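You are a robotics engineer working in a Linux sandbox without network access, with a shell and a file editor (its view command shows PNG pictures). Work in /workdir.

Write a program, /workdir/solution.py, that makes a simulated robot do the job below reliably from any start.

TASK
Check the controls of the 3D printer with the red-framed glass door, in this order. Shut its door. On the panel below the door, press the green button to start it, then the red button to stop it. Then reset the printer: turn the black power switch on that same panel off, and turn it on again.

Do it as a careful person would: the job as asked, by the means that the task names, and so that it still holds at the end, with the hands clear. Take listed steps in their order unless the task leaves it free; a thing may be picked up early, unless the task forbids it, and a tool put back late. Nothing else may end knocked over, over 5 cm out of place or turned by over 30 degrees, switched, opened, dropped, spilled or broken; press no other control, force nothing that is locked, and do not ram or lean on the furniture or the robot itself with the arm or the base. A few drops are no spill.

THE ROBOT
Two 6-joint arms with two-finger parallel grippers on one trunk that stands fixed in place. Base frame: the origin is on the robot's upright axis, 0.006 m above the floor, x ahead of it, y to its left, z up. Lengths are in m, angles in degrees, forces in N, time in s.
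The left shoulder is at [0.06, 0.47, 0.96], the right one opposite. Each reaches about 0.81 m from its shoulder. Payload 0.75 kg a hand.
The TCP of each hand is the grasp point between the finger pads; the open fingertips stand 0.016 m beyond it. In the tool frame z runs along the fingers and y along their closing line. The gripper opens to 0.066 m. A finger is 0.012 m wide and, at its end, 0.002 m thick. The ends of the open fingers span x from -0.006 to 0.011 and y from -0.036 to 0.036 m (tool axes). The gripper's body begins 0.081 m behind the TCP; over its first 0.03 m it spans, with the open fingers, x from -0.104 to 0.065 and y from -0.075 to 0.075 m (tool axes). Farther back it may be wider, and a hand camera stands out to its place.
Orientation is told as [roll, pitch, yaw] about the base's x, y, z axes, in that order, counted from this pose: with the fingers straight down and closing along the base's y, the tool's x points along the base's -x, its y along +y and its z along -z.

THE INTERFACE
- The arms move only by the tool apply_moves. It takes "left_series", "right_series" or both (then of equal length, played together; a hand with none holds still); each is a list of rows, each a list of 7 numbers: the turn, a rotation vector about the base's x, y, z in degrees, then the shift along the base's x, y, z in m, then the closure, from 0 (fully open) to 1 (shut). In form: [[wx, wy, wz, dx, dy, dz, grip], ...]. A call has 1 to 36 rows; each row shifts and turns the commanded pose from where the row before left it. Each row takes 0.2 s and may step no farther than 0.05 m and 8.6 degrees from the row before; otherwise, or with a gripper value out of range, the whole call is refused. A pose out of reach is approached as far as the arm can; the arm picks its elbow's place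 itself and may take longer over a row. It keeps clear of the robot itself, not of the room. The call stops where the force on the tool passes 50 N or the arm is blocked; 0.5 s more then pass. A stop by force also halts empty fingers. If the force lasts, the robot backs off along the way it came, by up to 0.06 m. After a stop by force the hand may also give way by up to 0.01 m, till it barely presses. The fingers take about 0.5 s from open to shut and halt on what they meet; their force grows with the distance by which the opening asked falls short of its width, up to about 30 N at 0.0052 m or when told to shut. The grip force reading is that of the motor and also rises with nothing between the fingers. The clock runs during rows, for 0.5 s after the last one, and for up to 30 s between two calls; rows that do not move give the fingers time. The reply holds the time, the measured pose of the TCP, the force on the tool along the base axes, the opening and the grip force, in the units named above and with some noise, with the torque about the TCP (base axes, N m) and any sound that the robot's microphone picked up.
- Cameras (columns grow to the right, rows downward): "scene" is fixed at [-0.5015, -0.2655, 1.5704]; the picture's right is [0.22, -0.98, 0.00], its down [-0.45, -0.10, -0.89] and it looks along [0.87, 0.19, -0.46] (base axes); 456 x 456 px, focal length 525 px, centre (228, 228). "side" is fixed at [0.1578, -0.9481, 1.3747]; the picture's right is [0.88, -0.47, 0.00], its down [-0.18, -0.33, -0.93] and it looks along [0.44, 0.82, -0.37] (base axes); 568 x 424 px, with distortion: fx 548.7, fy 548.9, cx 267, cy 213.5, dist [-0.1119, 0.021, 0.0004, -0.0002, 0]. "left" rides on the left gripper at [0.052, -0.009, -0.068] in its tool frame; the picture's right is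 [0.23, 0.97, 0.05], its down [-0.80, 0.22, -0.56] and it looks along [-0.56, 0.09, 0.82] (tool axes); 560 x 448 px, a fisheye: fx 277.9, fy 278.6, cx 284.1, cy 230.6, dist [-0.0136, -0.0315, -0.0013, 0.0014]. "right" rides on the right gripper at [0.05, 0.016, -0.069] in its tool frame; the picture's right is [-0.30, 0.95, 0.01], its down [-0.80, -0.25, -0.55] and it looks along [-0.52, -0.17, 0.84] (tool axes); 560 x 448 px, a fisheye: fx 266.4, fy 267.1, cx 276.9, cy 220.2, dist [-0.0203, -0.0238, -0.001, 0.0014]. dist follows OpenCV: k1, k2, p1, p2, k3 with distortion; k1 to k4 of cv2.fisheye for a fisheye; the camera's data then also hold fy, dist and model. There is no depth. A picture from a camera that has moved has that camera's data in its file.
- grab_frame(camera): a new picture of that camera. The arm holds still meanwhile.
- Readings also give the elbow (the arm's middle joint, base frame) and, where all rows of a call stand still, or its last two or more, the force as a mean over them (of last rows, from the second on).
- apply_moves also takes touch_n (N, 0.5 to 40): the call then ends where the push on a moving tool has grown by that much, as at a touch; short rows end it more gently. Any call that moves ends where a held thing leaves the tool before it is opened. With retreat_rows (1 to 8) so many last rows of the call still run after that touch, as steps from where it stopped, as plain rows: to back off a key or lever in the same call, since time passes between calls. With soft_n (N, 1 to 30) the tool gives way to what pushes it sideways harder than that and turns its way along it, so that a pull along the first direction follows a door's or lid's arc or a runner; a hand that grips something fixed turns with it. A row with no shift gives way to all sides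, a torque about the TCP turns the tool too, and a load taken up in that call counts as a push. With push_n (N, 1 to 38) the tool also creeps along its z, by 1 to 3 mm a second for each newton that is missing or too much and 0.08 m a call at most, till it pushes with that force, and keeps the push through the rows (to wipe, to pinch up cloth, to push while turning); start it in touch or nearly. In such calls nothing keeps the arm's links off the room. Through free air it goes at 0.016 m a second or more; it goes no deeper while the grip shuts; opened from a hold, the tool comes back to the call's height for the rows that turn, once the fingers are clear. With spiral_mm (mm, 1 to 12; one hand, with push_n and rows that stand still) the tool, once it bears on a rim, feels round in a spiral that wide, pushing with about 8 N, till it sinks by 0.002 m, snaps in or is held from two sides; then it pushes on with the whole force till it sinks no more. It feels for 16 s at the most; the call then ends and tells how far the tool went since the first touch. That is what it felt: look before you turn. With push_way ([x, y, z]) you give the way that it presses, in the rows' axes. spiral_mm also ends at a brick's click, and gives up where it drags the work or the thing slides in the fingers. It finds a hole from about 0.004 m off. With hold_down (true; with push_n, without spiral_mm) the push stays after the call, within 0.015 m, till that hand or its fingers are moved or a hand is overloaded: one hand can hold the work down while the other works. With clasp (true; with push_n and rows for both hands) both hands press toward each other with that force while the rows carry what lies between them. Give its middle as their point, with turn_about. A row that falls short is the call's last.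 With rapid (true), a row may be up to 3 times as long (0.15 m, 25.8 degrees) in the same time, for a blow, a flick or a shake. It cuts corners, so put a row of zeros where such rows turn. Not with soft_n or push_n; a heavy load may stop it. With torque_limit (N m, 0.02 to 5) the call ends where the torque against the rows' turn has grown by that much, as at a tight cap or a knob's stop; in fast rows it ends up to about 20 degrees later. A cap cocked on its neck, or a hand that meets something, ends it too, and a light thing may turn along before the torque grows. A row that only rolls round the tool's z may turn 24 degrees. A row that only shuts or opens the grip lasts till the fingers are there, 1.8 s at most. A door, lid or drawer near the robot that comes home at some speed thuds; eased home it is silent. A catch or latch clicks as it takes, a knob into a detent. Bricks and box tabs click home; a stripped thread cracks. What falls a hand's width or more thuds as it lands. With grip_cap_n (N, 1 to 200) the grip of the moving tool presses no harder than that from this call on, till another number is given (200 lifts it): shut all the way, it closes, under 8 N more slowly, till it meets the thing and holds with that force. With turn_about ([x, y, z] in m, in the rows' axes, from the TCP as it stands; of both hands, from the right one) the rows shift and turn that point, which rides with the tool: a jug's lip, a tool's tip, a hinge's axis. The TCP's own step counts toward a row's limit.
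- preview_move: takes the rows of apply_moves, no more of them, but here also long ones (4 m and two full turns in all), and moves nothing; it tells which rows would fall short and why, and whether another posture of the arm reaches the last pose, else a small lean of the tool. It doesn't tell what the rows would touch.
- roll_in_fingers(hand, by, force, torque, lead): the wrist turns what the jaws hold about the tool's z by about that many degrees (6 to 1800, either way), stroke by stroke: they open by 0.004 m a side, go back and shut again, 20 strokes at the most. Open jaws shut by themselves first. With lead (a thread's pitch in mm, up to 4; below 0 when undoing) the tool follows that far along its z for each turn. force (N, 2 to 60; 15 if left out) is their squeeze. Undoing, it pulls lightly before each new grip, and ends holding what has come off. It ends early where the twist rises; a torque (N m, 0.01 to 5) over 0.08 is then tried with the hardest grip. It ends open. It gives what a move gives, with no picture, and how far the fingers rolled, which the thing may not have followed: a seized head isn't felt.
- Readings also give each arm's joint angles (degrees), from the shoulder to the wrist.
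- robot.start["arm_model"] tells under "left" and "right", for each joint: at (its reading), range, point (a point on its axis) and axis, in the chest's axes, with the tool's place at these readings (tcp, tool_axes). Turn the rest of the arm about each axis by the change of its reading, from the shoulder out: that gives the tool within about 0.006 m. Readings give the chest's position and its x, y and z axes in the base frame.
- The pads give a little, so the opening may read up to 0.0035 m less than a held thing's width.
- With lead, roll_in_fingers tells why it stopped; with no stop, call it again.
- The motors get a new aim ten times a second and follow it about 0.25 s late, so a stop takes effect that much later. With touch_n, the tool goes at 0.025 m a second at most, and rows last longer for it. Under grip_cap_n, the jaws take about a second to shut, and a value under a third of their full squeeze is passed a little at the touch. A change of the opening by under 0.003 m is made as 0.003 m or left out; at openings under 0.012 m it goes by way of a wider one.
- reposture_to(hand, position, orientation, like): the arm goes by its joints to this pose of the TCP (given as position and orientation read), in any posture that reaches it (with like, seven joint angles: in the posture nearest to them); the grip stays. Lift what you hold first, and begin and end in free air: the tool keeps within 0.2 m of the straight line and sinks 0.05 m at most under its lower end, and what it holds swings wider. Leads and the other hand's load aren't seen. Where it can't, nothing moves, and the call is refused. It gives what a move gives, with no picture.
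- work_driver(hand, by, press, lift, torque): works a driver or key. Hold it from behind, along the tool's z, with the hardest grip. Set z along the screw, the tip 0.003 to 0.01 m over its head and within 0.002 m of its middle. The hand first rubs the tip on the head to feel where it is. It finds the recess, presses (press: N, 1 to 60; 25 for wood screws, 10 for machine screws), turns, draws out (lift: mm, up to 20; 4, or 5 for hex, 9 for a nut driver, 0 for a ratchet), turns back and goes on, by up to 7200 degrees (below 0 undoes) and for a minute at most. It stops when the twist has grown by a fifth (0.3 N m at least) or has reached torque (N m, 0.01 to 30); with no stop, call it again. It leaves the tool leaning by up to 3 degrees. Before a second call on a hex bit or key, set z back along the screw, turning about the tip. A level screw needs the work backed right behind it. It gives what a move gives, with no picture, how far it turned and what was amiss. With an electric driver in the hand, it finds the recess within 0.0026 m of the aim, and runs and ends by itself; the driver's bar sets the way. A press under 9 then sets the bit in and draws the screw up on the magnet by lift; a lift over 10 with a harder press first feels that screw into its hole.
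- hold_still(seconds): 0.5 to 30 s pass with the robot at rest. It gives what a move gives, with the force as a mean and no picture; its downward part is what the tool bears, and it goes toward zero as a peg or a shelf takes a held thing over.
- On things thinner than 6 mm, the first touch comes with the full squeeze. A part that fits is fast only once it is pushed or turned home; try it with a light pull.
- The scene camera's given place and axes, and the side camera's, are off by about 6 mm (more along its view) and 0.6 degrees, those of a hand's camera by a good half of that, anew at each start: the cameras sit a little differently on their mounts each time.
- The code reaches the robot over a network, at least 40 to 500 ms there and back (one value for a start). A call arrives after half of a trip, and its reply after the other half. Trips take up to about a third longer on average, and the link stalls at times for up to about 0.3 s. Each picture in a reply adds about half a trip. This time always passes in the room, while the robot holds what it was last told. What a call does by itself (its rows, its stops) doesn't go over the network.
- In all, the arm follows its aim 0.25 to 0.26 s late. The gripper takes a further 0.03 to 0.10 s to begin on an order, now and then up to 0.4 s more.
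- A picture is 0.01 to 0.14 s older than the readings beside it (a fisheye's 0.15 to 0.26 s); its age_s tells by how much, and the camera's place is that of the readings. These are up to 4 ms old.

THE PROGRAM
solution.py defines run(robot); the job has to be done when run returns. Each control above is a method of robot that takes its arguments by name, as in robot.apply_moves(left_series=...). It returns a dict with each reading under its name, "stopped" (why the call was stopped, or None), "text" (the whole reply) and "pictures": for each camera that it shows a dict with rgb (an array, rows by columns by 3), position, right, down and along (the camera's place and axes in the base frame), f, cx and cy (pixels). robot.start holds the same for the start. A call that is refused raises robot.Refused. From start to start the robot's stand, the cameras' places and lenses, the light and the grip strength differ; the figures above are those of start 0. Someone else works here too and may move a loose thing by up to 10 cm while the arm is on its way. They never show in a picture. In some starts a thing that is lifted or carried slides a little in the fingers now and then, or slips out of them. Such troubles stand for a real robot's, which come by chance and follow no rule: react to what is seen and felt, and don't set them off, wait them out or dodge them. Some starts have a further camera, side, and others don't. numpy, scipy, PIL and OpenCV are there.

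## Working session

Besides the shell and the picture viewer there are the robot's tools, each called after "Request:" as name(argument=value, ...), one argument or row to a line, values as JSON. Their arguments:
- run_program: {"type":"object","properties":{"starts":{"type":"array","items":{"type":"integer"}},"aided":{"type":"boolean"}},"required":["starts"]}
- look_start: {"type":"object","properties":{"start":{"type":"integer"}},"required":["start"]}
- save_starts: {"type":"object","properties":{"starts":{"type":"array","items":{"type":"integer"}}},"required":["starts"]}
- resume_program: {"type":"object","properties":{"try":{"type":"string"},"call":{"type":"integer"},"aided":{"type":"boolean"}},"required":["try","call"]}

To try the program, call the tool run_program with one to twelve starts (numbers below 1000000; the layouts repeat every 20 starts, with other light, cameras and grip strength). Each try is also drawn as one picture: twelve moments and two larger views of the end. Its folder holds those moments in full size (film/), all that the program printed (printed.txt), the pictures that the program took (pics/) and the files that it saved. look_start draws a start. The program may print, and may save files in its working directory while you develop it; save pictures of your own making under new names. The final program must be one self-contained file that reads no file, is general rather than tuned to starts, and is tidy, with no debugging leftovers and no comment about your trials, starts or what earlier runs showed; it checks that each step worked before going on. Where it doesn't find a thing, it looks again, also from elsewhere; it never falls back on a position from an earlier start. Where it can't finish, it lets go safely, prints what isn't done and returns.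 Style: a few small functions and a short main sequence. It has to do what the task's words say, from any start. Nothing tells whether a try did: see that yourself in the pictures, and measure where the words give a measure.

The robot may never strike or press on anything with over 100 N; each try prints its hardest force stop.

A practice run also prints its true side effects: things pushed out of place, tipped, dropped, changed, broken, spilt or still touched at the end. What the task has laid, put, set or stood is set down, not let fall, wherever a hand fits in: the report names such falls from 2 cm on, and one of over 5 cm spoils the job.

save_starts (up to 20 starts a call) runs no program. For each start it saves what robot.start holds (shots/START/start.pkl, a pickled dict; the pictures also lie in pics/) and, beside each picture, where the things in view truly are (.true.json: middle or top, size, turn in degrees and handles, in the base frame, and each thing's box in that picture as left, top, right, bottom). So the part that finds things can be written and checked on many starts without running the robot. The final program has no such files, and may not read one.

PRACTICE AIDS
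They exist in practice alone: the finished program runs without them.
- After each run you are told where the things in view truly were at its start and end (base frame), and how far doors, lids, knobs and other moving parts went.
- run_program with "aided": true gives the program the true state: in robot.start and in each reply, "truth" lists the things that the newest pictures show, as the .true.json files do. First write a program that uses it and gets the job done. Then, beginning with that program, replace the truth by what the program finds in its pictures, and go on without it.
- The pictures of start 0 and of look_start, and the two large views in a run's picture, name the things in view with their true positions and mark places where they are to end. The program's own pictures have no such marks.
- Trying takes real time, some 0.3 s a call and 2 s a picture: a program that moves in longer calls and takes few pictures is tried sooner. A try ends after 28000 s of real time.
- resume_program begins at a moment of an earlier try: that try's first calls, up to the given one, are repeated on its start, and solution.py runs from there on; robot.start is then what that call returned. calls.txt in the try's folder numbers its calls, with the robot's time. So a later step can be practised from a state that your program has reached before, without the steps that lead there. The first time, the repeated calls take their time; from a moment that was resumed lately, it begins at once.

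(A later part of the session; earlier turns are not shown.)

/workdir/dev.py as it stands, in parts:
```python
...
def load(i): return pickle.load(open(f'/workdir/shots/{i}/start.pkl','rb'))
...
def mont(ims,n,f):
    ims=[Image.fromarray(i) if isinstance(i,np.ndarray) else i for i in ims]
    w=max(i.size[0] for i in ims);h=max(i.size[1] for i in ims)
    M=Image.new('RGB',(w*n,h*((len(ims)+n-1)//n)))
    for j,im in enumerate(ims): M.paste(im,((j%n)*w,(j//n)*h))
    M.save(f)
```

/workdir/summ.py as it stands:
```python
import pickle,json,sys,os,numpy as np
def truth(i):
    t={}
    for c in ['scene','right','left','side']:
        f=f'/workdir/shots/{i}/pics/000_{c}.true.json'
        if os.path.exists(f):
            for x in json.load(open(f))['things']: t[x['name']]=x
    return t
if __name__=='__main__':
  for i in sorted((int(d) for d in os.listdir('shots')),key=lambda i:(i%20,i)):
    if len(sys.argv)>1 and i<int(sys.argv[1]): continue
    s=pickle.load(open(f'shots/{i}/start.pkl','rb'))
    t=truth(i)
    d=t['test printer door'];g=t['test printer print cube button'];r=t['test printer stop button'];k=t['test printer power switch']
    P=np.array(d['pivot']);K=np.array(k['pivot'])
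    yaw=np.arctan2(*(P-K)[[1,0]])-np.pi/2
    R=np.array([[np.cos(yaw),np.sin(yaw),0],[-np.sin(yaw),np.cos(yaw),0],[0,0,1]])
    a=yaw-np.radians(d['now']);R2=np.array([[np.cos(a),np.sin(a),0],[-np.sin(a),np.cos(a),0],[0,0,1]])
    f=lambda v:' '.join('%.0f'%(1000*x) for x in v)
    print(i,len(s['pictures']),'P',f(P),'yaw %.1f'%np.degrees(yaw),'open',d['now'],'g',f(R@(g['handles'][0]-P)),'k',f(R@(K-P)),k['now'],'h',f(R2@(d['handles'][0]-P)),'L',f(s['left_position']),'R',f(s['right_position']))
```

View /workdir/pics/a.png

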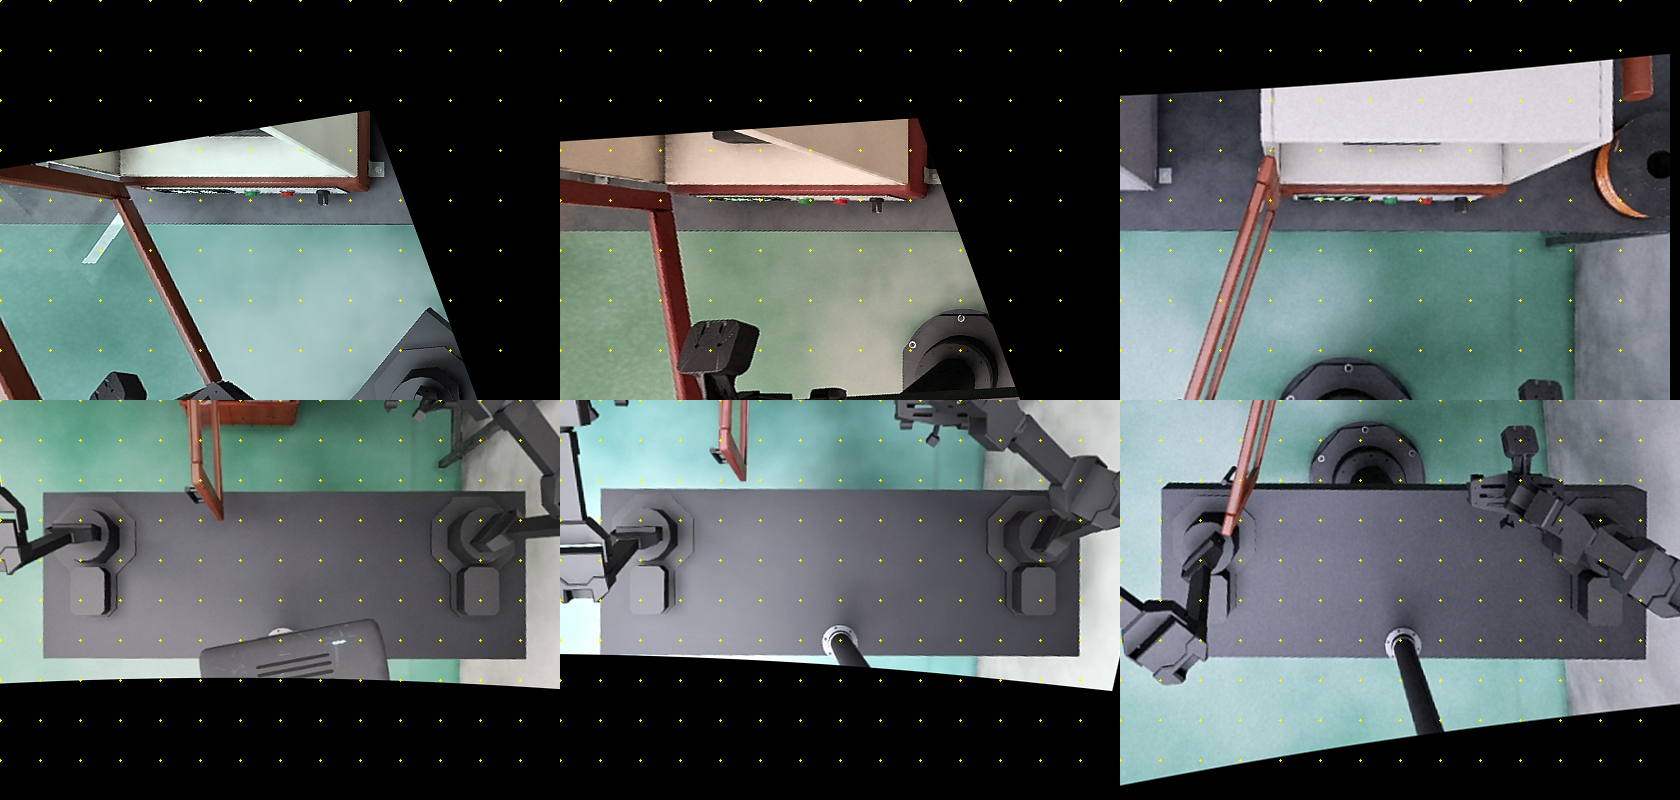

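```bash
cd /workdir; python3 - <<'E'
from dev import *
# wall foot from start 8 side view
P,y,a=pose(8);R=Rz(y);cam=load(8)['pictures']['side']
X=P+R@[-.25,.3-.002*455,-.091];c=cam['position'];t=(-.006-c[2])/(X[2]-c[2]);print(R.T@(c+t*(X-c)-P))
E
cat > kin.py <<'E'
import numpy as np, pickle
from scipy.optimize import least_squares
from scipy.spatial.transform import Rotation as Rot
DOWN=np.diag([-1.,1,-1])
def Rz(a): return Rot.from_euler('z',a,degrees=True).as_matrix()
def aim(yaw,dip,roll=0): return Rot.from_euler('yz',[dip-90,yaw],degrees=True).as_matrix()@DOWN@Rz(roll)
def rv(R): return Rot.from_matrix(R).as_rotvec(degrees=True)
J=[0,1,3,4,5,6]
class Arm:
    def __init__(s,robot,side):
        s.robot,s.side=robot,side;s.last=robot.start
        m=robot.start['arm_model'][side] if 'arm_model' in robot.start else pickle.load(open('/workdir/shots/0/start.pkl','rb'))['arm_model'][side]
        c=np.array(robot.start['chest position'])
        s.at=np.array(m['at'])[J];s.lim=np.array(m['range'])[J].T;s.pt=np.array(m['point'])[J]+c;s.ax=np.array(m['axis'])[J]
        s.tcp=np.array(m['tcp'])+c;s.axes=np.array(m['tool_axes']).T;s.grip=0
    def get(s,n): return np.array(s.last[f'{s.side}_{n}'])
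    def q(s): return s.get('joint angles')[J]
    def pose(s): return s.get('position'),Rot.from_euler('xyz',s.get('orientation'),degrees=True).as_matrix()@DOWN
    def fk(s,q):
        R,t=np.eye(3),np.zeros(3)
        for T,p in zip(Rot.from_rotvec(s.ax*(q-s.at)[:,None],degrees=True).as_matrix(),s.pt):
            t=t+R@(p-T@p);R=R@T
        return R@s.tcp+t,R@s.axes
    def ik(s,p,R,q0):
        def res(q):
            a,b=s.fk(q);return np.r_[(a-p)*1000,rv(b@R.T),(q-q0)*.001]
        r=least_squares(res,np.clip(q0,s.lim[0]+2,s.lim[1]-2),bounds=s.lim)
        return r.x
    def call(s,rows,**k):
        s.last=s.robot.apply_moves(**{s.side+'_series':[[float(x) for x in r] for r in rows]},**k);s.log(f'{len(rows)} rows {k}');return s.last
    def log(s,t):
        r=s.last
        print(t,'t',r['time_s'],'p',s.get('position'),'o',s.get('orientation'),'F',s.get('force'),'M',s.get('moment'),'w',s.get('grip_width'),s.get('grasp_force'),'q',s.q(),r['stopped'],{k:v for k,v in r.items() if 'sound' in k or 'hear' in k},list(r.get('pictures',{})))
    def follow(s,poses,step=.03,turn=6,**k):
        p,R=s.pose();rows=[]
        for a,b in poses:
            d=np.r_[rv(b@R.T),a-p];n=int(max(np.linalg.norm(d[:3])/turn,np.linalg.norm(d[3:])/step))+1
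            rows+=[[*(d/n),s.grip]]*n;p,R=a,b
        for i in range(0,len(rows),36):
            if s.call(rows[i:i+36],**k)['stopped']: break
        a,b=s.pose();print('   err',np.round((a-p)*1000,1),np.round(rv(b@R.T),1))
    def joint(s,q):
        q0=s.q();n=int(abs(q-q0).max()/4)+1
        s.follow([s.fk(x) for x in np.linspace(q0,q,n+1)[1:]]);print('   qerr',np.round(s.q()-q,1))
E
cat > exp1.py <<'E'
def run(robot):
    np.set_printoptions(suppress=True,precision=4,linewidth=250)
    T={t['name']:t for t in robot.start['truth']} if isinstance(robot.start['truth'],list) else {t['name']:t for t in robot.start['truth']['things']}
    P=np.array(T['test printer door']['pivot']);K=np.array(T['test printer power switch']['pivot'])
    yaw=np.degrees(np.arctan2(*(P-K)[[1,0]]))-90;F=Rz(yaw);W=lambda *v:P+F@np.array(v)
    a=Arm(robot,'right')
    def pic(*c):
        for x in c or ['right']:
            r=robot.grab_frame(camera=x)
        print('   ',[(t['name'][-8:],t.get('now')) for t in r['truth']])
        return r
    R=aim(yaw,0)
    a.joint(a.ik(W(-.16,-.29,.0),aim(yaw,25),np.array([0,20,100,0,-20,0.])))
    print(a.last['text']);print(pic()['text'])
    a.joint(a.ik(W(-.08,-.223,-.0455),R,np.array([0,40,100,0,-40,0.])))
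    pic()
    a.grip=1
    a.follow([(W(-.06,-.223,-.0455),R)]);a.follow([(W(-.06,-.223,-.0455),R)]);a.call([[0]*6+[1]]*3);a.call([[0]*6+[1]]*3)
    pic('right','side')
    a.follow([(W(-.01,-.223,-.0455),R)],step=.003,touch_n=10);print(a.last['text'])
    pic('right','side')
    a.follow([(W(-.06,-.223,-.0455),R),(W(-.06,-.2905,-.0455),R)]);a.follow([(W(-.06,-.2905,-.0455),R)])
    pic()
    a.follow([(W(-.01,-.2905,-.0455),R)],step=.003,touch_n=10)
    pic('right','side')
    a.follow([(W(-.06,-.2905,-.0455),R)]);a.grip=.3;a.follow([(W(-.07,-.358,-.0455),R)]);a.follow([(W(-.07,-.358,-.0455),R)])
    pic('right','side')
    a.follow([(W(-.07,-.358,-.0455),aim(yaw,0,45))]);a.follow([(W(-.05,-.358,-.0455),aim(yaw,0,45))])
    pic('right','side')
E
cat kin.py exp1.py > solution.py
```

```text
[-0.31688007 -0.99710501 -0.92      ]
```

Request:
run_program(
  starts=[0],
  aided=true,
)

```text
start 0: the program ran to its end; ended at 31 s after 29 calls; force stops 0; side effects: none; picture: runs/003_start0/film.png
truly, at the start (base frame, m): test printer door middle [0.447, -0.051, 1.091], turned to 90.1 degrees (shut 0.0, open 110.0); test printer print cube button middle [0.666, -0.26, 0.864], slid to -0.0 (shut 0.0, open 0.004); test printer stop button middle [0.668, -0.328, 0.864], slid to -0.0 (shut 0.0, open 0.004); test printer power switch middle [0.661, -0.396, 0.864], turned to 90.0 degrees (shut 0.0, open 90.0); viewing booth lamp dial middle [0.636, 0.58, 1.269], turned to 0.0 degrees (shut 0.0, open 150.0)
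truly, at the end (base frame, m): test printer door middle [0.447, -0.051, 1.091], turned to 90.1 degrees (shut 0.0, open 110.0); test printer print cube button middle [0.666, -0.26, 0.864], slid to -0.0 (shut 0.0, open 0.004); test printer stop button middle [0.668, -0.328, 0.864], slid to -0.0 (shut 0.0, open 0.004); test printer power switch middle [0.661, -0.396, 0.864], turned to 90.0 degrees (shut 0.0, open 90.0); build plate middle [0.865, -0.248, 0.96], turned 92.0 degrees; viewing booth lamp dial middle [0.636, 0.58, 1.269], turned to 0.0 degrees (shut 0.0, open 150.0); filament spool middle [0.806, -0.73, 0.847], turned 49.0 degrees; test printer print head middle [0.856, -0.108, 1.091], slid to 0.0 (shut 0.0, open 0.26)
truly, parts that move: test printer door turns from 0 (shut) to 110 (open) degrees: 90.1 at the start, 90.1 to 90.1 on the way, 90.1 at the end; test printer print cube button slides from 0 (shut) to 4 (open) mm: -0 at the start, -0 to -0 on the way, -0 at the end; test printer stop button slides from 0 (shut) to 4 (open) mm: -0 at the start, -0 to -0 on the way, -0 at the end; test printer power switch turns from 0 (shut) to 90 (open) degrees: 90 at the start, 90 to 90 on the way, 90 at the end; viewing booth lamp dial turns from 0 (shut) to 150 (open) degrees: 0 at the start, 0 to 0 on the way, 0 at the end; test printer print head slides from 0 (shut) to 260 (open) mm: 0 at the start, 0 to 0 on the way, 0 at the end
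-14.6 -88.1  16.5] F [ 11.    4.4 -12.8] M [ 0.    0.38 -0.02] w 0.0 23.2 q [ 20.9  45.  110.9  21.  -65.4  -9. ] None {} []
   err [ -2.4   1.4 -13.3] [-0.5  1.8  0.1]
1 rows {} t 21.4 p [ 0.6131 -0.3299  0.8615] o [  4.4 -89.9  -2.7] F [  8.4   3.4 -12.5] M [-0.03  0.32  0.17] w 0.0 23.6 q [ 20.8  44.1 111.   20.9 -66.3  -8.7] None {} []
   err [-0.9  0.3 -2. ] [ 0.   0.1 -0.1]
    [('ter door', 90.1), ('e button', -0.0), ('p button', -0.0), ('r switch', 90.0), ('ld plate', None), ('amp dial', 0.0), ('int head', 0.0), ('nt spool', None)]
17 rows {'touch_n': 10} t 23.9 p [ 0.6315 -0.3298  0.8756] o [ 167.3  -88.5 -165.7] F [ 8.7  1.4 -0.9] M [-0.09  0.35  0.15] w 0.0 23.8 q [ 19.8  44.1 107.2  20.2 -64.4  -9.3] stopped in row 8 (right hand): the force on the tool changed by as much as was asked; the commanded pose now lies on the row's line, as far along as the tool got {} []
   err [-32.4  -1.1  12.1] [ 0.4 -1.5 -0.2]
    [('ter door', 90.1), ('e button', -0.0), ('p button', -0.0), ('r switch', 90.0), ('ld plate', None), ('amp dial', 0.0), ('int head', 0.0), ('nt spool', None)]
1 rows {} t 25.1 p [ 0.6144 -0.3314  0.864 ] o [-175.8  -89.7  177.4] F [ 8.5  1.8 -3.2] M [-0.09  0.11  0.15] w 0.0 23.5 q [ 20.5  44.  110.9  20.7 -66.6  -8.7] None {} []
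   err [ 0.4 -1.2  0.5] [-0.  -0.3 -0.2]
3 rows {} t 26.3 p [ 0.6038 -0.3955  0.8504] o [  5.2 -88.7  -3.1] F [ 10.9   2.9 -13. ] M [-0.01  0.34 -0.06] w 0.046 0.1 q [ 11.1  43.4 116.8   9.6 -69.1  -3.2] None {} []
   err [ -2.2   2.5 -13.1] [0.1 1.3 0.3]
1 rows {} t 27.2 p [ 0.6059 -0.3973  0.8648] o [ 126.   -89.9 -124.1] F [ 10.6   2.6 -14.2] M [ 0.02 -0.21  0.07] w 0.046 0.1 q [ 10.8  41.7 117.1   9.5 -69.1  -3.4] None {} []
   err [-0.1  0.7  1.3] [ 0.1 -0.1  0.1]
    [('ter door', 90.1), ('e button', -0.0), ('p button', -0.0), ('r switch', 90.0), ('ld plate', None), ('amp dial', 0.0), ('nt spool', None), ('int head', 0.0)]
8 rows {} t 29.8 p [ 0.6061 -0.4012  0.8653] o [ 89.  -45.1 -89.5] F [  9.4   1.4 -12.6] M [-0.02  0.05 -0.08] w 0.046 0.1 q [ 11.4  41.2 117.1  12.5 -68.   40.2] None {} []
   err [ 0.1 -3.2  1.8] [-0.1  0.7 -2. ]
1 rows {} t 30.7 p [ 0.6241 -0.395   0.8793] o [ 91.7 -44.6 -89.5] F [-11.7  -1.2   7.5] M [ 0.06 -0.28 -0.12] w 0.046 0.1 q [ 10.7  41.3 113.4   9.8 -66.2  41.1] None {} []
   err [-1.9  2.4 15.8] [ 0.4 -1.2 -0.1]
    [('ter door', 90.1), ('e button', -0.0), ('p button', -0.0), ('r switch', 90.0), ('ld plate', None), ('amp dial', 0.0), ('nt spool', None), ('int head', 0.0)]
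```

```bash
cd /workdir; ls runs/003_start0 runs/003_start0/pics; grep -v "^left_\|^chest\|ter door" runs/003_start0/printed.txt | head -48 | cut -c1-260
```

```text
runs/003_start0:
calls.txt
film
film.png
pics
printed.txt
solution.py

runs/003_start0/pics:
000_left.json
000_left.png
000_right.json
000_right.png
000_scene.json
000_scene.png
000_side.json
000_side.png
004_right.json
004_right.png
007_right.json
007_right.png
012_right.json
012_right.png
013_side.json
013_side.png
016_right.json
016_right.png
017_side.json
017_side.png
020_right.json
020_right.png
023_right.json
023_right.png
024_side.json
024_side.png
028_right.json
028_right.png
029_side.json
029_side.png
033_right.json
033_right.png
034_side.json
034_side.png
36 rows {} t 6.8 p [ 0.4955 -0.237   0.9621] o [ 26.1 -49.   -4. ] F [ 1.6 -2.2  2.9] M [0.02 0.3  0.25] w 0.066 0.0 q [ 27.7   5.4 119.8  47.1   1.3 -27. ] None {} []
3 rows {} t 8.3 p [ 0.4951 -0.2744  0.9437] o [ 16.1 -53.7  -2. ] F [ 3.7  0.8 -0.7] M [0.06 0.26 0.26] w 0.066 0.3 q [ 27.6   5.3 125.5  54.9  -9.8 -37.4] None {} []
   err [-18.9  58.4  34.7] [ 8.2 11.2 10.1]
   qerr [  1.8  -8.3  -5.3  14.1  24.5 -12.5]
time_s: 8.3
right_position: [0.4951, -0.2744, 0.9437]
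right_orientation: [16.1, -53.7, -2.0]
right_force: [3.7, 0.8, -0.7]
right_moment: [0.06, 0.26, 0.26]
right_grip_width: 0.066
right_grasp_force: 0.3
right_joint angles: [27.6, 5.3, 0.0, 125.5, 54.9, -9.8, -37.4]
right_elbow: [0.1371, -0.4299, 1.253]
right joints allow a turn about the tool's z of: [210.0, -140.0]
taken
15 rows {} t 12.1 p [ 0.5903 -0.2689  0.8623] o [-57.8 -89.2  59.1] F [-9.8 -5.8  8.8] M [ 0.    0.31 -0.03] w 0.066 0.1 q [ 30.7  44.3 109.5  32.3 -67.  -14.3] None {} []
   err [-1.6 -5.5 -1.2] [-0.7  0.4 -0.5]
   qerr [-0.4 -0.3  0.8  0.1 -0.1 -0.4]
1 rows {} t 13.7 p [ 0.6114 -0.2589  0.8645] o [ 127.3  -89.1 -125.2] F [-12.5  -5.8   8.3] M [ 0.06 -0.3  -0.14] w 0.0 24.0 q [ 30.1  46.4 104.   31.3 -64.6 -14.2] None {} []
   err [-0.5  3.8  1. ] [ 0.7 -0.5  0.3]
1 rows {} t 14.5 p [ 0.613  -0.262   0.8629] o [ 118.3  -89.9 -116.2] F [-4.1 -0.8  3. ] M [ 0.07 -0.29 -0.13] w 0.0 23.6 q [ 29.6  46.4 104.   30.9 -64.  -14.7] None {} []
   err [ 1.1  0.7 -0.6] [ 0.1 -0.   0.3]
3 rows {} t 15.8 p [ 0.613  -0.2618  0.8624] o [ 11.4 -89.9  -9.2] F [-3.5 -0.4  3. ] M [ 0.05 -0.29 -0.12] w 0.0 23.3 q [ 29.6  46.4 104.   30.9 -63.9 -14.7] None {} []
3 rows {} t 17.0 p [ 0.613  -0.2618  0.8624] o [ 11.3 -89.9  -9.2] F [-2.9 -0.3  4.2] M [ 0.09 -0.29 -0.11] w 0.0 23.6 q [ 29.6  46.4 104.   30.9 -63.9 -14.7] None {} []
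17 rows {'touch_n': 10} t 18.7 p [ 0.6169 -0.2633  0.8634] o [ 62.2 -89.8 -60.2] F [ 7.3  2.6 -1.3] M [-0.12  0.32  0.18] w 0.0 23.4 q [ 29.2  46.5 103.4  30.8 -63.4 -14.8] stopped in row 3 (right hand): the force on the tool changed by as much as was asked; t
   err [-45.   -2.1  -0.1] [0.2 0.1 0.2]
time_s: 18.7
right_position: [0.6169, -0.2633, 0.8634]
right_orientation: [62.2, -89.8, -60.2]
right_force: [7.3, 2.6, -1.3]
right_moment: [-0.12, 0.32, 0.18]
right_grip_width: 0.0
right_grasp_force: 23.4
right_joint angles: [29.2, 46.5, 0.0, 103.4, 30.8, -63.4, -14.8]
right_elbow: [0.2861, -0.344, 1.1229]
right joints allow a turn about the tool's z of: [190.0, -160.0]
stopped in row 3 (right hand): the force on the tool changed by as much as was asked; the commanded pose now lies on the row's line, as far along as the tool got
4 rows {} t 20.5 p [ 0.6116 -0.3288  0.8502] o [-14.6 -88.1  16.5] F [ 11.    4.4 -12.8] M [ 0.    0.38 -0.02] w 0.0 23.2 q [ 20.9  45.  110.9  21.  -65.4  -9. ] None {} []
   err [ -2.4   1.4 -13.3] [-0.5  1.8  0.1]
1 rows {} t 21.4 p [ 0.6131 -0.3299  0.8615] o [  4.4 -89.9  -2.7] F [  8.4   3.4 -12.5] M [-0.03  0.32  0.17] w 0.0 23.6 q [ 20.8  44.1 111.   20.9 -66.3  -8.7] None {} []
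   err [-0.9  0.3 -2. ] [ 0.   0.1 -0.1]
17 rows {'touch_n': 10} t 23.9 p [ 0.6315 -0.3298  0.8756] o [ 167.3  -88.5 -165.7] F [ 8.7  1.4 -0.9] M [-0.09  0.35  0.15] w 0.0 23.8 q [ 19.8  44.1 107.2  20.2 -64.4  -9.3] stopped in row 8 (right hand): the force on the tool changed by as much as was asked
   err [-32.4  -1.1  12.1] [ 0.4 -1.5 -0.2]
1 rows {} t 25.1 p [ 0.6144 -0.3314  0.864 ] o [-175.8  -89.7  177.4] F [ 8.5  1.8 -3.2] M [-0.09  0.11  0.15] w 0.0 23.5 q [ 20.5  44.  110.9  20.7 -66.6  -8.7] None {} []
   err [ 0.4 -1.2  0.5] [-0.  -0.3 -0.2]
3 rows {} t 26.3 p [ 0.6038 -0.3955  0.8504] o [  5.2 -88.7  -3.1] F [ 10.9   2.9 -13. ] M [-0.01  0.34 -0.06] w 0.046 0.1 q [ 11.1  43.4 116.8   9.6 -69.1  -3.2] None {} []
   err [ -2.2   2.5 -13.1] [0.1 1.3 0.3]
1 rows {} t 27.2 p [ 0.6059 -0.3973  0.8648] o [ 126.   -89.9 -124.1] F [ 10.6   2.6 -14.2] M [ 0.02 -0.21  0.07] w 0.046 0.1 q [ 10.8  41.7 117.1   9.5 -69.1  -3.4] None {} []
```

```bash
cd /workdir; head -5 runs/003_start0/calls.txt | cut -c1-300; python3 - <<'E'
from dev import *
d='runs/003_start0/pics/'
mont([Image.open(d+f+'.png') for f in ['004_right','007_right','012_right','028_right','033_right','029_side']],3,'pics/a.png')
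E
```

```text
1 6.8 s apply_moves
2 8.3 s apply_moves
3 8.4 s grab_frame
4 12.1 s apply_moves
5 12.3 s grab_frame
```

View /workdir/pics/a.png

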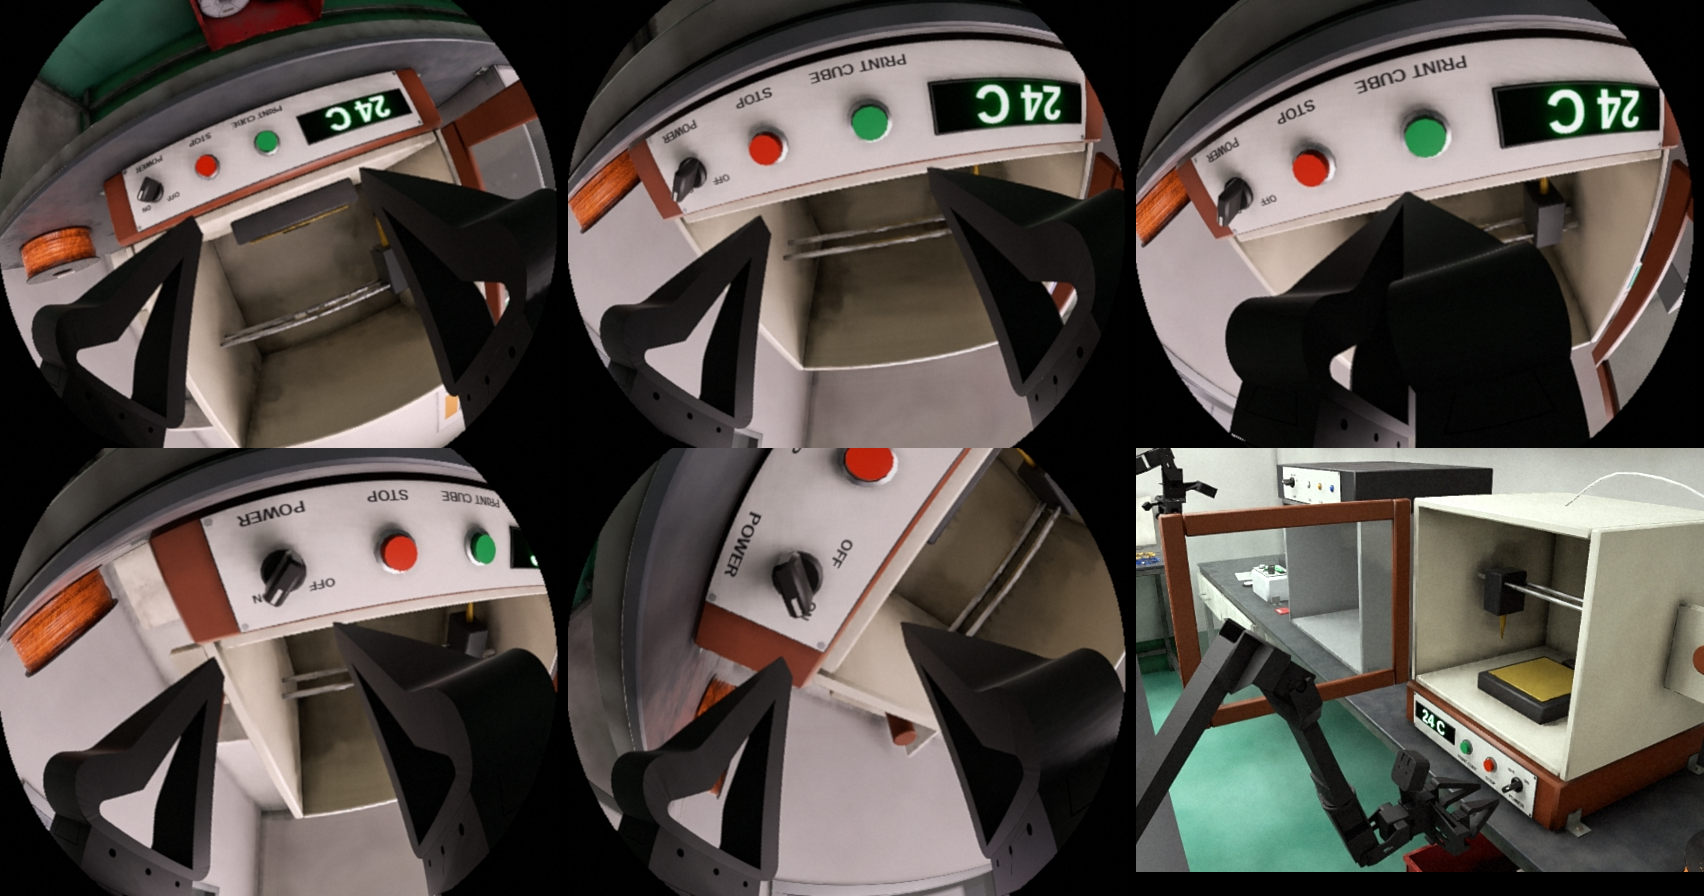

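```bash
cd /workdir; cat > exp2.py <<'E'
def run(robot):
    np.set_printoptions(suppress=True,precision=4,linewidth=250)
    T={t['name']:t for t in robot.start['truth']}
    P=np.array(T['test printer door']['pivot']);K=np.array(T['test printer power switch']['pivot'])
    yaw=np.degrees(np.arctan2(*(P-K)[[1,0]]))-90;F=Rz(yaw);W=lambda *v:P+F@np.array(v)
    a=Arm(robot,'right')
    def rep(q):
        p,R=a.fk(q)
        try:
            a.last=robot.reposture_to(hand='right',position=p.tolist(),orientation=Rot.from_matrix(R@DOWN).as_euler('xyz',degrees=True).tolist(),like=np.insert(q,2,0).tolist())
            a.log('rep');print(a.last['text'].split('\n')[9:],a.q()-q,a.pose()[0]-p,a.fk(a.q())[0]-a.pose()[0])
        except robot.Refused as e: print('refused',e)
    q=a.ik(W(-.08,-.35,.03),aim(yaw,15),np.array([0,30,110,0,-40,0.]))
    rep((q+a.q())/2);rep(q)
    q=a.ik(W(-.08,-.33,-.02),aim(yaw,5),q);rep(q)
    cmd=q.copy();data=[]
    def go(qn,n=1):
        nonlocal cmd
        (p,R),(p2,R2)=a.fk(cmd),a.fk(qn)
        a.last=robot.apply_moves(right_series=[[*map(float,np.r_[rv(R2@R.T),p2-p]/n),0.]]*n);cmd=qn
        print(np.round(cmd-q,1),np.round(a.q()-cmd,1),a.get('force'),a.get('moment'),a.last['stopped'])
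        data.append((cmd,a.last))
    for s in [0,0,.5,1,1.5,2,2.5,3,3,3,2.5,2,1.5,1,.5,0,-.5,-1,-1,3,-2,-2,0]:
        go(q+s*np.array([1,-1,1,1,-1,1]))
        if s in(3,-2) :
            r=robot.grab_frame(camera='right')
    a.last=robot.hold_still(seconds=5);print(np.round(a.q()-cmd,1),a.get('force'))
    for s in [-1,-2,-2.5,-2,-1.5,-1,-.5,0,.5]:
        go(q+s*np.array([1,1,1,1,1,1]))
    pickle.dump(data,open('data.pkl','wb'))
E
cat kin.py exp2.py > solution.py
```

```text
(no output)
```

Request:
run_program(
  starts=[0,8,9],
  aided=true,
)

```text
start 0: the program ran to its end; ended at 40 s after 42 calls; force stops 0; side effects: none; picture: runs/004_start0/film.png
truly, at the start (base frame, m): test printer door middle [0.447, -0.051, 1.091], turned to 90.1 degrees (shut 0.0, open 110.0); test printer print cube button middle [0.666, -0.26, 0.864], slid to -0.0 (shut 0.0, open 0.004); test printer stop button middle [0.668, -0.328, 0.864], slid to -0.0 (shut 0.0, open 0.004); test printer power switch middle [0.661, -0.396, 0.864], turned to 90.0 degrees (shut 0.0, open 90.0); viewing booth lamp dial middle [0.636, 0.58, 1.269], turned to 0.0 degrees (shut 0.0, open 150.0)
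truly, at the end (base frame, m): test printer door middle [0.447, -0.051, 1.091], turned to 90.1 degrees (shut 0.0, open 110.0); test printer print cube button middle [0.666, -0.26, 0.864], slid to -0.0 (shut 0.0, open 0.004); test printer stop button middle [0.668, -0.328, 0.864], slid to -0.0 (shut 0.0, open 0.004); test printer power switch middle [0.661, -0.396, 0.864], turned to 90.0 degrees (shut 0.0, open 90.0); build plate middle [0.865, -0.248, 0.96], turned 92.0 degrees; viewing booth lamp dial middle [0.636, 0.58, 1.269], turned to 0.0 degrees (shut 0.0, open 150.0); filament spool middle [0.806, -0.73, 0.847], turned 49.0 degrees; test printer print head middle [0.856, -0.108, 1.091], slid to 0.0 (shut 0.0, open 0.26)
truly, parts that move: test printer door turns from 0 (shut) to 110 (open) degrees: 90.1 at the start, 90.1 to 90.1 on the way, 90.1 at the end; test printer print cube button slides from 0 (shut) to 4 (open) mm: -0 at the start, -0 to -0 on the way, -0 at the end; test printer stop button slides from 0 (shut) to 4 (open) mm: -0 at the start, -0 to -0 on the way, -0 at the end; test printer power switch turns from 0 (shut) to 90 (open) degrees: 90 at the start, 90 to 90 on the way, 90 at the end; viewing booth lamp dial turns from 0 (shut) to 150 (open) degrees: 0 at the start, 0 to 0 on the way, 0 at the end; test printer print head slides from 0 (shut) to 260 (open) mm: 0 at the start, 0 to 0 on the way, 0 at the end
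2.1] [-0.05  0.36  0.15] None
[ 3. -3.  3.  3. -3.  3.] [-0.2  2.3 -0.3 -0.2  0.6 -0.4] [ 11.    2.7 -13.2] [-0.08  0.14  0.13] None
[ 3. -3.  3.  3. -3.  3.] [-0.2  2.3 -0.3 -0.2  0.6 -0.4] [ 11.3   2.2 -13.4] [-0.07  0.16  0.09] None
[ 2.5 -2.5  2.5  2.5 -2.5  2.5] [0.2 1.8 0.2 0.2 0.2 0.1] [ 0.3  1.7 -8.6] [ 0.07 -0.23 -0.12] None
[ 2. -2.  2.  2. -2.  2.] [ 0.1  1.3  0.5  0.1 -0.1  0.4] [-8.  -1.2 -1.9] [ 0.11 -0.33 -0.13] None
[ 1.5 -1.5  1.5  1.5 -1.5  1.5] [0.1 0.8 0.4 0.3 0.  0.3] [-9.3 -1.   3. ] [ 0.05 -0.31 -0.14] None
[ 1. -1.  1.  1. -1.  1.] [0.2 0.3 0.4 0.5 0.2 0.3] [-11.6  -2.    6.4] [ 0.12 -0.31 -0.16] None
[ 0.5 -0.5  0.5  0.5 -0.5  0.5] [ 0.2  0.3  0.5  0.5 -0.1  0.2] [-11.4  -1.7   6.9] [ 0.08 -0.34 -0.16] None
[0. 0. 0. 0. 0. 0.] [ 0.1  0.3  0.4  0.1  0.2 -0.1] [-10.   -1.1   7.1] [ 0.01 -0.09 -0.1 ] None
[-0.5  0.5 -0.5 -0.5  0.5 -0.5] [ 0.   0.3  0.7 -0.3 -0.3  0.5] [-11.3  -2.4   7.3] [ 0.09 -0.21 -0.1 ] None
[-1.  1. -1. -1.  1. -1.] [ 0.1  0.1  0.7 -0.   0.1  0.6] [-12.1  -1.1   7.9] [ 0.09 -0.31 -0.18] None
[-1.  1. -1. -1.  1. -1.] [ 0.1  0.1  0.6 -0.   0.1  0.6] [-11.5  -1.8   6.4] [ 0.15 -0.32 -0.16] None
[ 3. -3.  3.  3. -3.  3.] [-0.2  2.2 -0.3 -0.1  0.7 -0.4] [ 11.5   3.  -10.7] [-0.08  0.3   0.15] None
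[-2.  2. -2. -2.  2. -2.] [ 0.2 -0.3  1.2  0.3 -0.5  0.6] [-10.5  -2.6   7.1] [ 0.09 -0.31 -0.12] None
[-2.  2. -2. -2.  2. -2.] [ 0.  -0.1  1.   0.2 -0.1  0.1] [-11.3  -2.3   6.9] [ 0.02 -0.33  0.05] None
[0. 0. 0. 0. 0. 0.] [-0.3  1.9  0.1 -0.3  0.4 -0.2] [ 11.    2.2 -11.3] [-0.05  0.31  0.12] None
[-0.2  1.9  0.2 -0.   0.1 -0.1] [10.9  1.7 -9.8]
[-1. -1. -1. -1. -1. -1.] [0.1 2.1 0.7 0.1 0.7 0.3] [-3.   1.3 -9.2] [ 0.07  0.37 -0.07] None
[-2. -2. -2. -2. -2. -2.] [ 0.4  2.1  0.9  0.6  0.5 -0. ] [-2.2 -0.2 -9.6] [ 0.04  0.22 -0.01] None
[-2.5 -2.5 -2.5 -2.5 -2.5 -2.5] [0.3 2.3 0.9 0.3 0.1 0.3] [-2.5  1.2 -9.2] [ 0.09  0.36 -0.06] None
[-2. -2. -2. -2. -2. -2.] [-0.1  1.8  0.4  0.1 -0.3 -0.1] [ 3.9 -0.8 -7.8] [-0.07 -0.28  0.06] None
[-1.5 -1.5 -1.5 -1.5 -1.5 -1.5] [-0.1  1.3  0.1 -0.  -0.1 -0. ] [ 6.9  2.1 -4.2] [ 0.   -0.31 -0.14] None
[-1. -1. -1. -1. -1. -1.] [-0.1  0.7  0.   0.2 -0.2 -0.1] [5.2 0.  0.2] [-0.09 -0.34  0.08] None
[-0.5 -0.5 -0.5 -0.5 -0.5 -0.5] [-0.2  0.3 -0.1 -0.2 -0.4  0.2] [3.3 0.5 5.2] [-0.01 -0.18  0.06] None
[0. 0. 0. 0. 0. 0.] [-0.1  0.1 -0.3  0.4  0.  -0.3] [ 2.9 -0.2  5. ] [-0.01 -0.33  0.06] None
[0.5 0.5 0.5 0.5 0.5 0.5] [-0.2  0.2 -0.1 -0.  -0.3  0.1] [3.  1.4 4.2] [ 0.02 -0.02 -0.1 ] None

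start 8: the program crashed; ended at 22 s after 28 calls; force stops 0; side effects: none; picture: runs/004_start8/film.png
truly, at the start (base frame, m): test printer door middle [0.431, 0.314, 1.095], turned to 108.1 degrees (shut 0.0, open 110.0); test printer print cube button middle [0.659, 0.049, 0.868], slid to -0.0 (shut 0.0, open 0.004); test printer stop button middle [0.665, -0.018, 0.868], slid to -0.0 (shut 0.0, open 0.004); test printer power switch middle [0.662, -0.086, 0.868], turned to 90.0 degrees (shut 0.0, open 90.0); viewing booth lamp dial middle [0.582, 0.887, 1.273], turned to 0.0 degrees (shut 0.0, open 150.0)
truly, at the end (base frame, m): test printer door middle [0.431, 0.314, 1.095], turned to 108.1 degrees (shut 0.0, open 110.0); test printer print cube button middle [0.659, 0.049, 0.868], slid to -0.0 (shut 0.0, open 0.004); test printer stop button middle [0.665, -0.018, 0.868], slid to -0.0 (shut 0.0, open 0.004); test printer power switch middle [0.662, -0.086, 0.868], turned to 90.0 degrees (shut 0.0, open 90.0); viewing booth lamp dial middle [0.582, 0.887, 1.273], turned to 0.0 degrees (shut 0.0, open 150.0); filament spool middle [0.771, -0.45, 0.852], turned 44.0 degrees
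truly, parts that move: test printer door turns from 0 (shut) to 110 (open) degrees: 108.1 at the start, 108.1 to 108.1 on the way, 108.1 at the end; test printer print cube button slides from 0 (shut) to 4 (open) mm: -0 at the start, -0 to -0 on the way, -0 at the end; test printer stop button slides from 0 (shut) to 4 (open) mm: -0 at the start, -0 to -0 on the way, -0 at the end; test printer power switch turns from 0 (shut) to 90 (open) degrees: 90 at the start, 90 to 90 on the way, 90 at the end; viewing booth lamp dial turns from 0 (shut) to 150 (open) degrees: 0 at the start, 0 to 0 on the way, 0 at the end
ne
[ 1.5 -1.5  1.5  1.5 -1.5  1.5] [-0.2  2.   0.  -0.3  0.5  0.1] [11.3 11.4 -4.8] [-0.07  0.23  0.36] None
[ 2. -2.  2.  2. -2.  2.] [-0.1  2.5 -0.2  0.   0.3 -0.1] [12.1 12.3 -7.9] [-0.08  0.22  0.34] None
[ 2.5 -2.5  2.5  2.5 -2.5  2.5] [-0.2  3.   0.1 -0.4  0.4  0. ] [ 14.8  15.9 -11.5] [-0.06  0.19  0.37] None
[ 3. -3.  3.  3. -3.  3.] [-0.2  3.   0.   0.1  0.4 -0.2] [ 14.5  16.9 -12.2] [-0.1   0.19  0.36] None
[ 3. -3.  3.  3. -3.  3.] [-0.2  3.   0.   0.1  0.4 -0.2] [ 13.7  16.7 -10.7] [-0.05  0.22  0.34] None
[ 3. -3.  3.  3. -3.  3.] [-0.2  3.   0.   0.1  0.4 -0.2] [ 13.2  16.8 -10.8] [-0.07  0.19  0.33] None
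[ 2.5 -2.5  2.5  2.5 -2.5  2.5] [ 0.2  2.5  0.5  0.2 -0.1  0.3] [ 3.7  5.6 -6.9] [ 0.05 -0.08 -0.08] None
[ 2. -2.  2.  2. -2.  2.] [ 0.1  2.   1.  -0.2 -0.2  0.5] [-3.  -1.  -2.8] [ 0.06 -0.18 -0.35] None
[ 1.5 -1.5  1.5  1.5 -1.5  1.5] [ 0.2  1.4  1.   0.3 -0.2  0.1] [-9.  -8.7  0.8] [ 0.03 -0.22 -0.28] None
[ 1. -1.  1.  1. -1.  1.] [0.1 0.9 1.  0.3 0.2 0. ] [-11.4 -10.8   2.7] [ 0.07 -0.18 -0.26] None
[ 0.5 -0.5  0.5  0.5 -0.5  0.5] [ 0.2  0.4  0.5  0.7  0.  -0.2] [-13.9 -14.5   6.6] [ 0.06 -0.19 -0.3 ] None
[0. 0. 0. 0. 0. 0.] [ 0.2  0.3  0.9  0.2 -0.2  0.3] [-14.3 -14.7   7. ] [ 0.06 -0.18 -0.33] None
[-0.5  0.5 -0.5 -0.5  0.5 -0.5] [ 0.2  0.4  0.8 -0.1 -0.2  0.3] [-15.1 -15.8   7. ] [-0.01 -0.29 -0.21] None
[-1.  1. -1. -1.  1. -1.] [ 0.3  0.4  0.6  0.7 -0.1 -0.1] [-14.9 -15.2   6.8] [ 0.   -0.21 -0.2 ] None
[-1.  1. -1. -1.  1. -1.] [ 0.3  0.5  0.5  0.6 -0.1 -0.1] [-14.5 -15.    6.8] [ 0.07 -0.05 -0.23] None
[ 3. -3.  3.  3. -3.  3.] [-0.2  3.   0.   0.   0.5 -0.2] [ 14.1  15.5 -11.3] [-0.11  0.19  0.35] None
Traceback (most recent call last):
  File "solution.py", line 68, in run
    go(q+s*np.array([1,-1,1,1,-1,1]))
    ~~^^^^^^^^^^^^^^^^^^^^^^^^^^^^^^^
  File "solution.py", line 64, in go
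    a.last=robot.apply_moves(right_series=[[*map(float,np.r_[rv(R2@R.T),p2-p]/n),0.]]*n);cmd=qn
           ~~~~~~~~~~~~~~~~~^^^^^^^^^^^^^^^^^^^^^^^^^^^^^^^^^^^^^^^^^^^^^^^^^^^^^^^^^^^^
Refused: row 1 steps farther than a row can; nothing moved

start 9: the program ran to its end; ended at 39 s after 42 calls; force stops 0; side effects: none; picture: runs/004_start9/film.png
truly, at the start (base frame, m): test printer door middle [0.475, -0.299, 1.101], turned to 60.3 degrees (shut 0.0, open 110.0); test printer print cube button middle [0.503, -0.508, 0.874], slid to -0.0 (shut 0.0, open 0.004); test printer stop button middle [0.45, -0.55, 0.874], slid to -0.0 (shut 0.0, open 0.004); test printer power switch middle [0.391, -0.585, 0.874], turned to 90.0 degrees (shut 0.0, open 90.0)
truly, at the end (base frame, m): test printer door middle [0.516, -0.23, 1.101], turned to 81.4 degrees (shut 0.0, open 110.0); test printer print cube button middle [0.503, -0.508, 0.874], slid to -0.0 (shut 0.0, open 0.004); test printer stop button middle [0.45, -0.55, 0.874], slid to -0.0 (shut 0.0, open 0.004); test printer power switch middle [0.391, -0.585, 0.874], turned to 90.0 degrees (shut 0.0, open 90.0); build plate middle [0.632, -0.659, 0.97], turned 38.0 degrees; test printer print head middle [0.738, -0.568, 1.101], slid to 0.0 (shut 0.0, open 0.26); filament spool middle [0.165, -0.883, 0.857], turned 57.0 degrees
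truly, parts that move: test printer door turns from 0 (shut) to 110 (open) degrees: 60.3 at the start, 60.3 to 81.4 on the way, 81.4 at the end; test printer print cube button slides from 0 (shut) to 4 (open) mm: -0 at the start, -0 to -0 on the way, -0 at the end; test printer stop button slides from 0 (shut) to 4 (open) mm: -0 at the start, -0 to -0 on the way, -0 at the end; test printer power switch turns from 0 (shut) to 90 (open) degrees: 90 at the start, 90 to 90 on the way, 90 at the end; test printer print head slides from 0 (shut) to 260 (open) mm: 0 at the start, 0 to 0 on the way, 0 at the end
8.2   2.4 -14.9] [0.35 0.32 0.15] None
[ 3. -3.  3.  3. -3.  3.] [-0.1  1.8 -0.5  0.1  0.5 -0.2] [  8.1   2.4 -14.8] [0.35 0.35 0.17] None
[ 3. -3.  3.  3. -3.  3.] [-0.1  1.8 -0.5  0.1  0.5 -0.2] [  7.3   1.6 -14.3] [0.38 0.32 0.15] None
[ 2.5 -2.5  2.5  2.5 -2.5  2.5] [ 0.2  1.3 -0.  -0.   0.1  0.2] [  0.5   2.2 -11.5] [-0.3  -0.27 -0.01] None
[ 2. -2.  2.  2. -2.  2.] [ 0.2  0.8  0.4 -0.  -0.3  0.4] [-6.7 -1.7  1.3] [-0.3  -0.27 -0.15] None
[ 1.5 -1.5  1.5  1.5 -1.5  1.5] [ 0.3  0.3  0.4  0.3 -0.4  0.3] [-8.  -2.3  7.2] [-0.3  -0.3  -0.19] None
[ 1. -1.  1.  1. -1.  1.] [0.2 0.  0.3 0.4 0.  0.1] [-6.8 -1.4  6.1] [-0.31 -0.26 -0.17] None
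[ 0.5 -0.5  0.5  0.5 -0.5  0.5] [ 0.4  0.1  0.6  0.2 -0.3  0.6] [-7.3 -2.1  8.3] [-0.31 -0.25 -0.15] None
[0. 0. 0. 0. 0. 0.] [ 0.4 -0.1  0.3  0.4 -0.1 -0. ] [-8.3 -2.4  8. ] [-0.29 -0.25 -0.17] None
[-0.5  0.5 -0.5 -0.5  0.5 -0.5] [ 0.4  0.   0.3  0.6 -0.2  0.2] [-8.  -2.9  7.8] [-0.3  -0.28 -0.16] None
[-1.  1. -1. -1.  1. -1.] [ 0.2 -0.1  0.5  0.1  0.   0.3] [-7.6 -1.9  8. ] [-0.29 -0.28 -0.1 ] None
[-1.  1. -1. -1.  1. -1.] [ 0.2 -0.1  0.5  0.1  0.   0.1] [-7.6 -2.8  8.7] [-0.34 -0.29 -0.08] None
[ 3. -3.  3.  3. -3.  3.] [-0.1  2.  -0.3 -0.2  0.7 -0. ] [  6.6   3.3 -13.8] [0.33 0.26 0.12] None
[-2.  2. -2. -2.  2. -2.] [ 0.2  0.3  0.3  0.4 -0.3  0.3] [-7.9 -2.   8. ] [-0.31 -0.29 -0.15] None
[-2.  2. -2. -2.  2. -2.] [ 0.2  0.3  0.2  0.4 -0.1 -0. ] [-6.2 -3.3  6.3] [-0.32 -0.29 -0.05] None
[0. 0. 0. 0. 0. 0.] [-0.1  2.1 -0.3 -0.2  0.4 -0.2] [  7.1   3.3 -14.6] [0.34 0.31 0.16] None
[-0.   2.  -0.2 -0.1  0.2 -0.1] [  8.2   2.2 -14.4]
[-1. -1. -1. -1. -1. -1.] [ 0.3  1.6  0.4  0.6  0.6 -0.2] [ -4.   -0.5 -11.4] [ 0.4   0.25 -0.01] None
[-2. -2. -2. -2. -2. -2.] [ 0.4  1.5  0.6  0.5  0.6 -0. ] [ -3.4  -0.1 -11.3] [0.42 0.25 0.04] None
[-2.5 -2.5 -2.5 -2.5 -2.5 -2.5] [0.2 1.6 0.5 0.1 0.6 0.1] [ -2.3  -0.4 -10.8] [ 0.39  0.31 -0.03] None
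[-2. -2. -2. -2. -2. -2.] [-0.   1.1 -0.  -0.   0.  -0.1] [ 3.5 -1.1 -6.4] [0.08 0.01 0.11] None
[-1.5 -1.5 -1.5 -1.5 -1.5 -1.5] [-0.   0.6 -0.4  0.2 -0.2 -0.2] [ 5.9  1.7 -1. ] [-0.39 -0.22  0.  ] None
[-1. -1. -1. -1. -1. -1.] [-0.   0.1 -0.2  0.1 -0.1 -0. ] [ 2.7 -0.7  4.1] [-0.34 -0.28 -0.01] None
[-0.5 -0.5 -0.5 -0.5 -0.5 -0.5] [-0.1  0.1 -0.3 -0.2 -0.3  0.1] [4.1 1.3 5.9] [-0.39 -0.23  0.  ] None
[0. 0. 0. 0. 0. 0.] [-0.2  0.2 -0.5  0.1 -0.3 -0.3] [4.6 1.9 5.8] [-0.36 -0.23 -0.01] None
[0.5 0.5 0.5 0.5 0.5 0.5] [-0.   0.2 -0.3 -0.  -0.3 -0. ] [4.2 2.6 4.3] [-0.34 -0.22 -0.1 ] None
```

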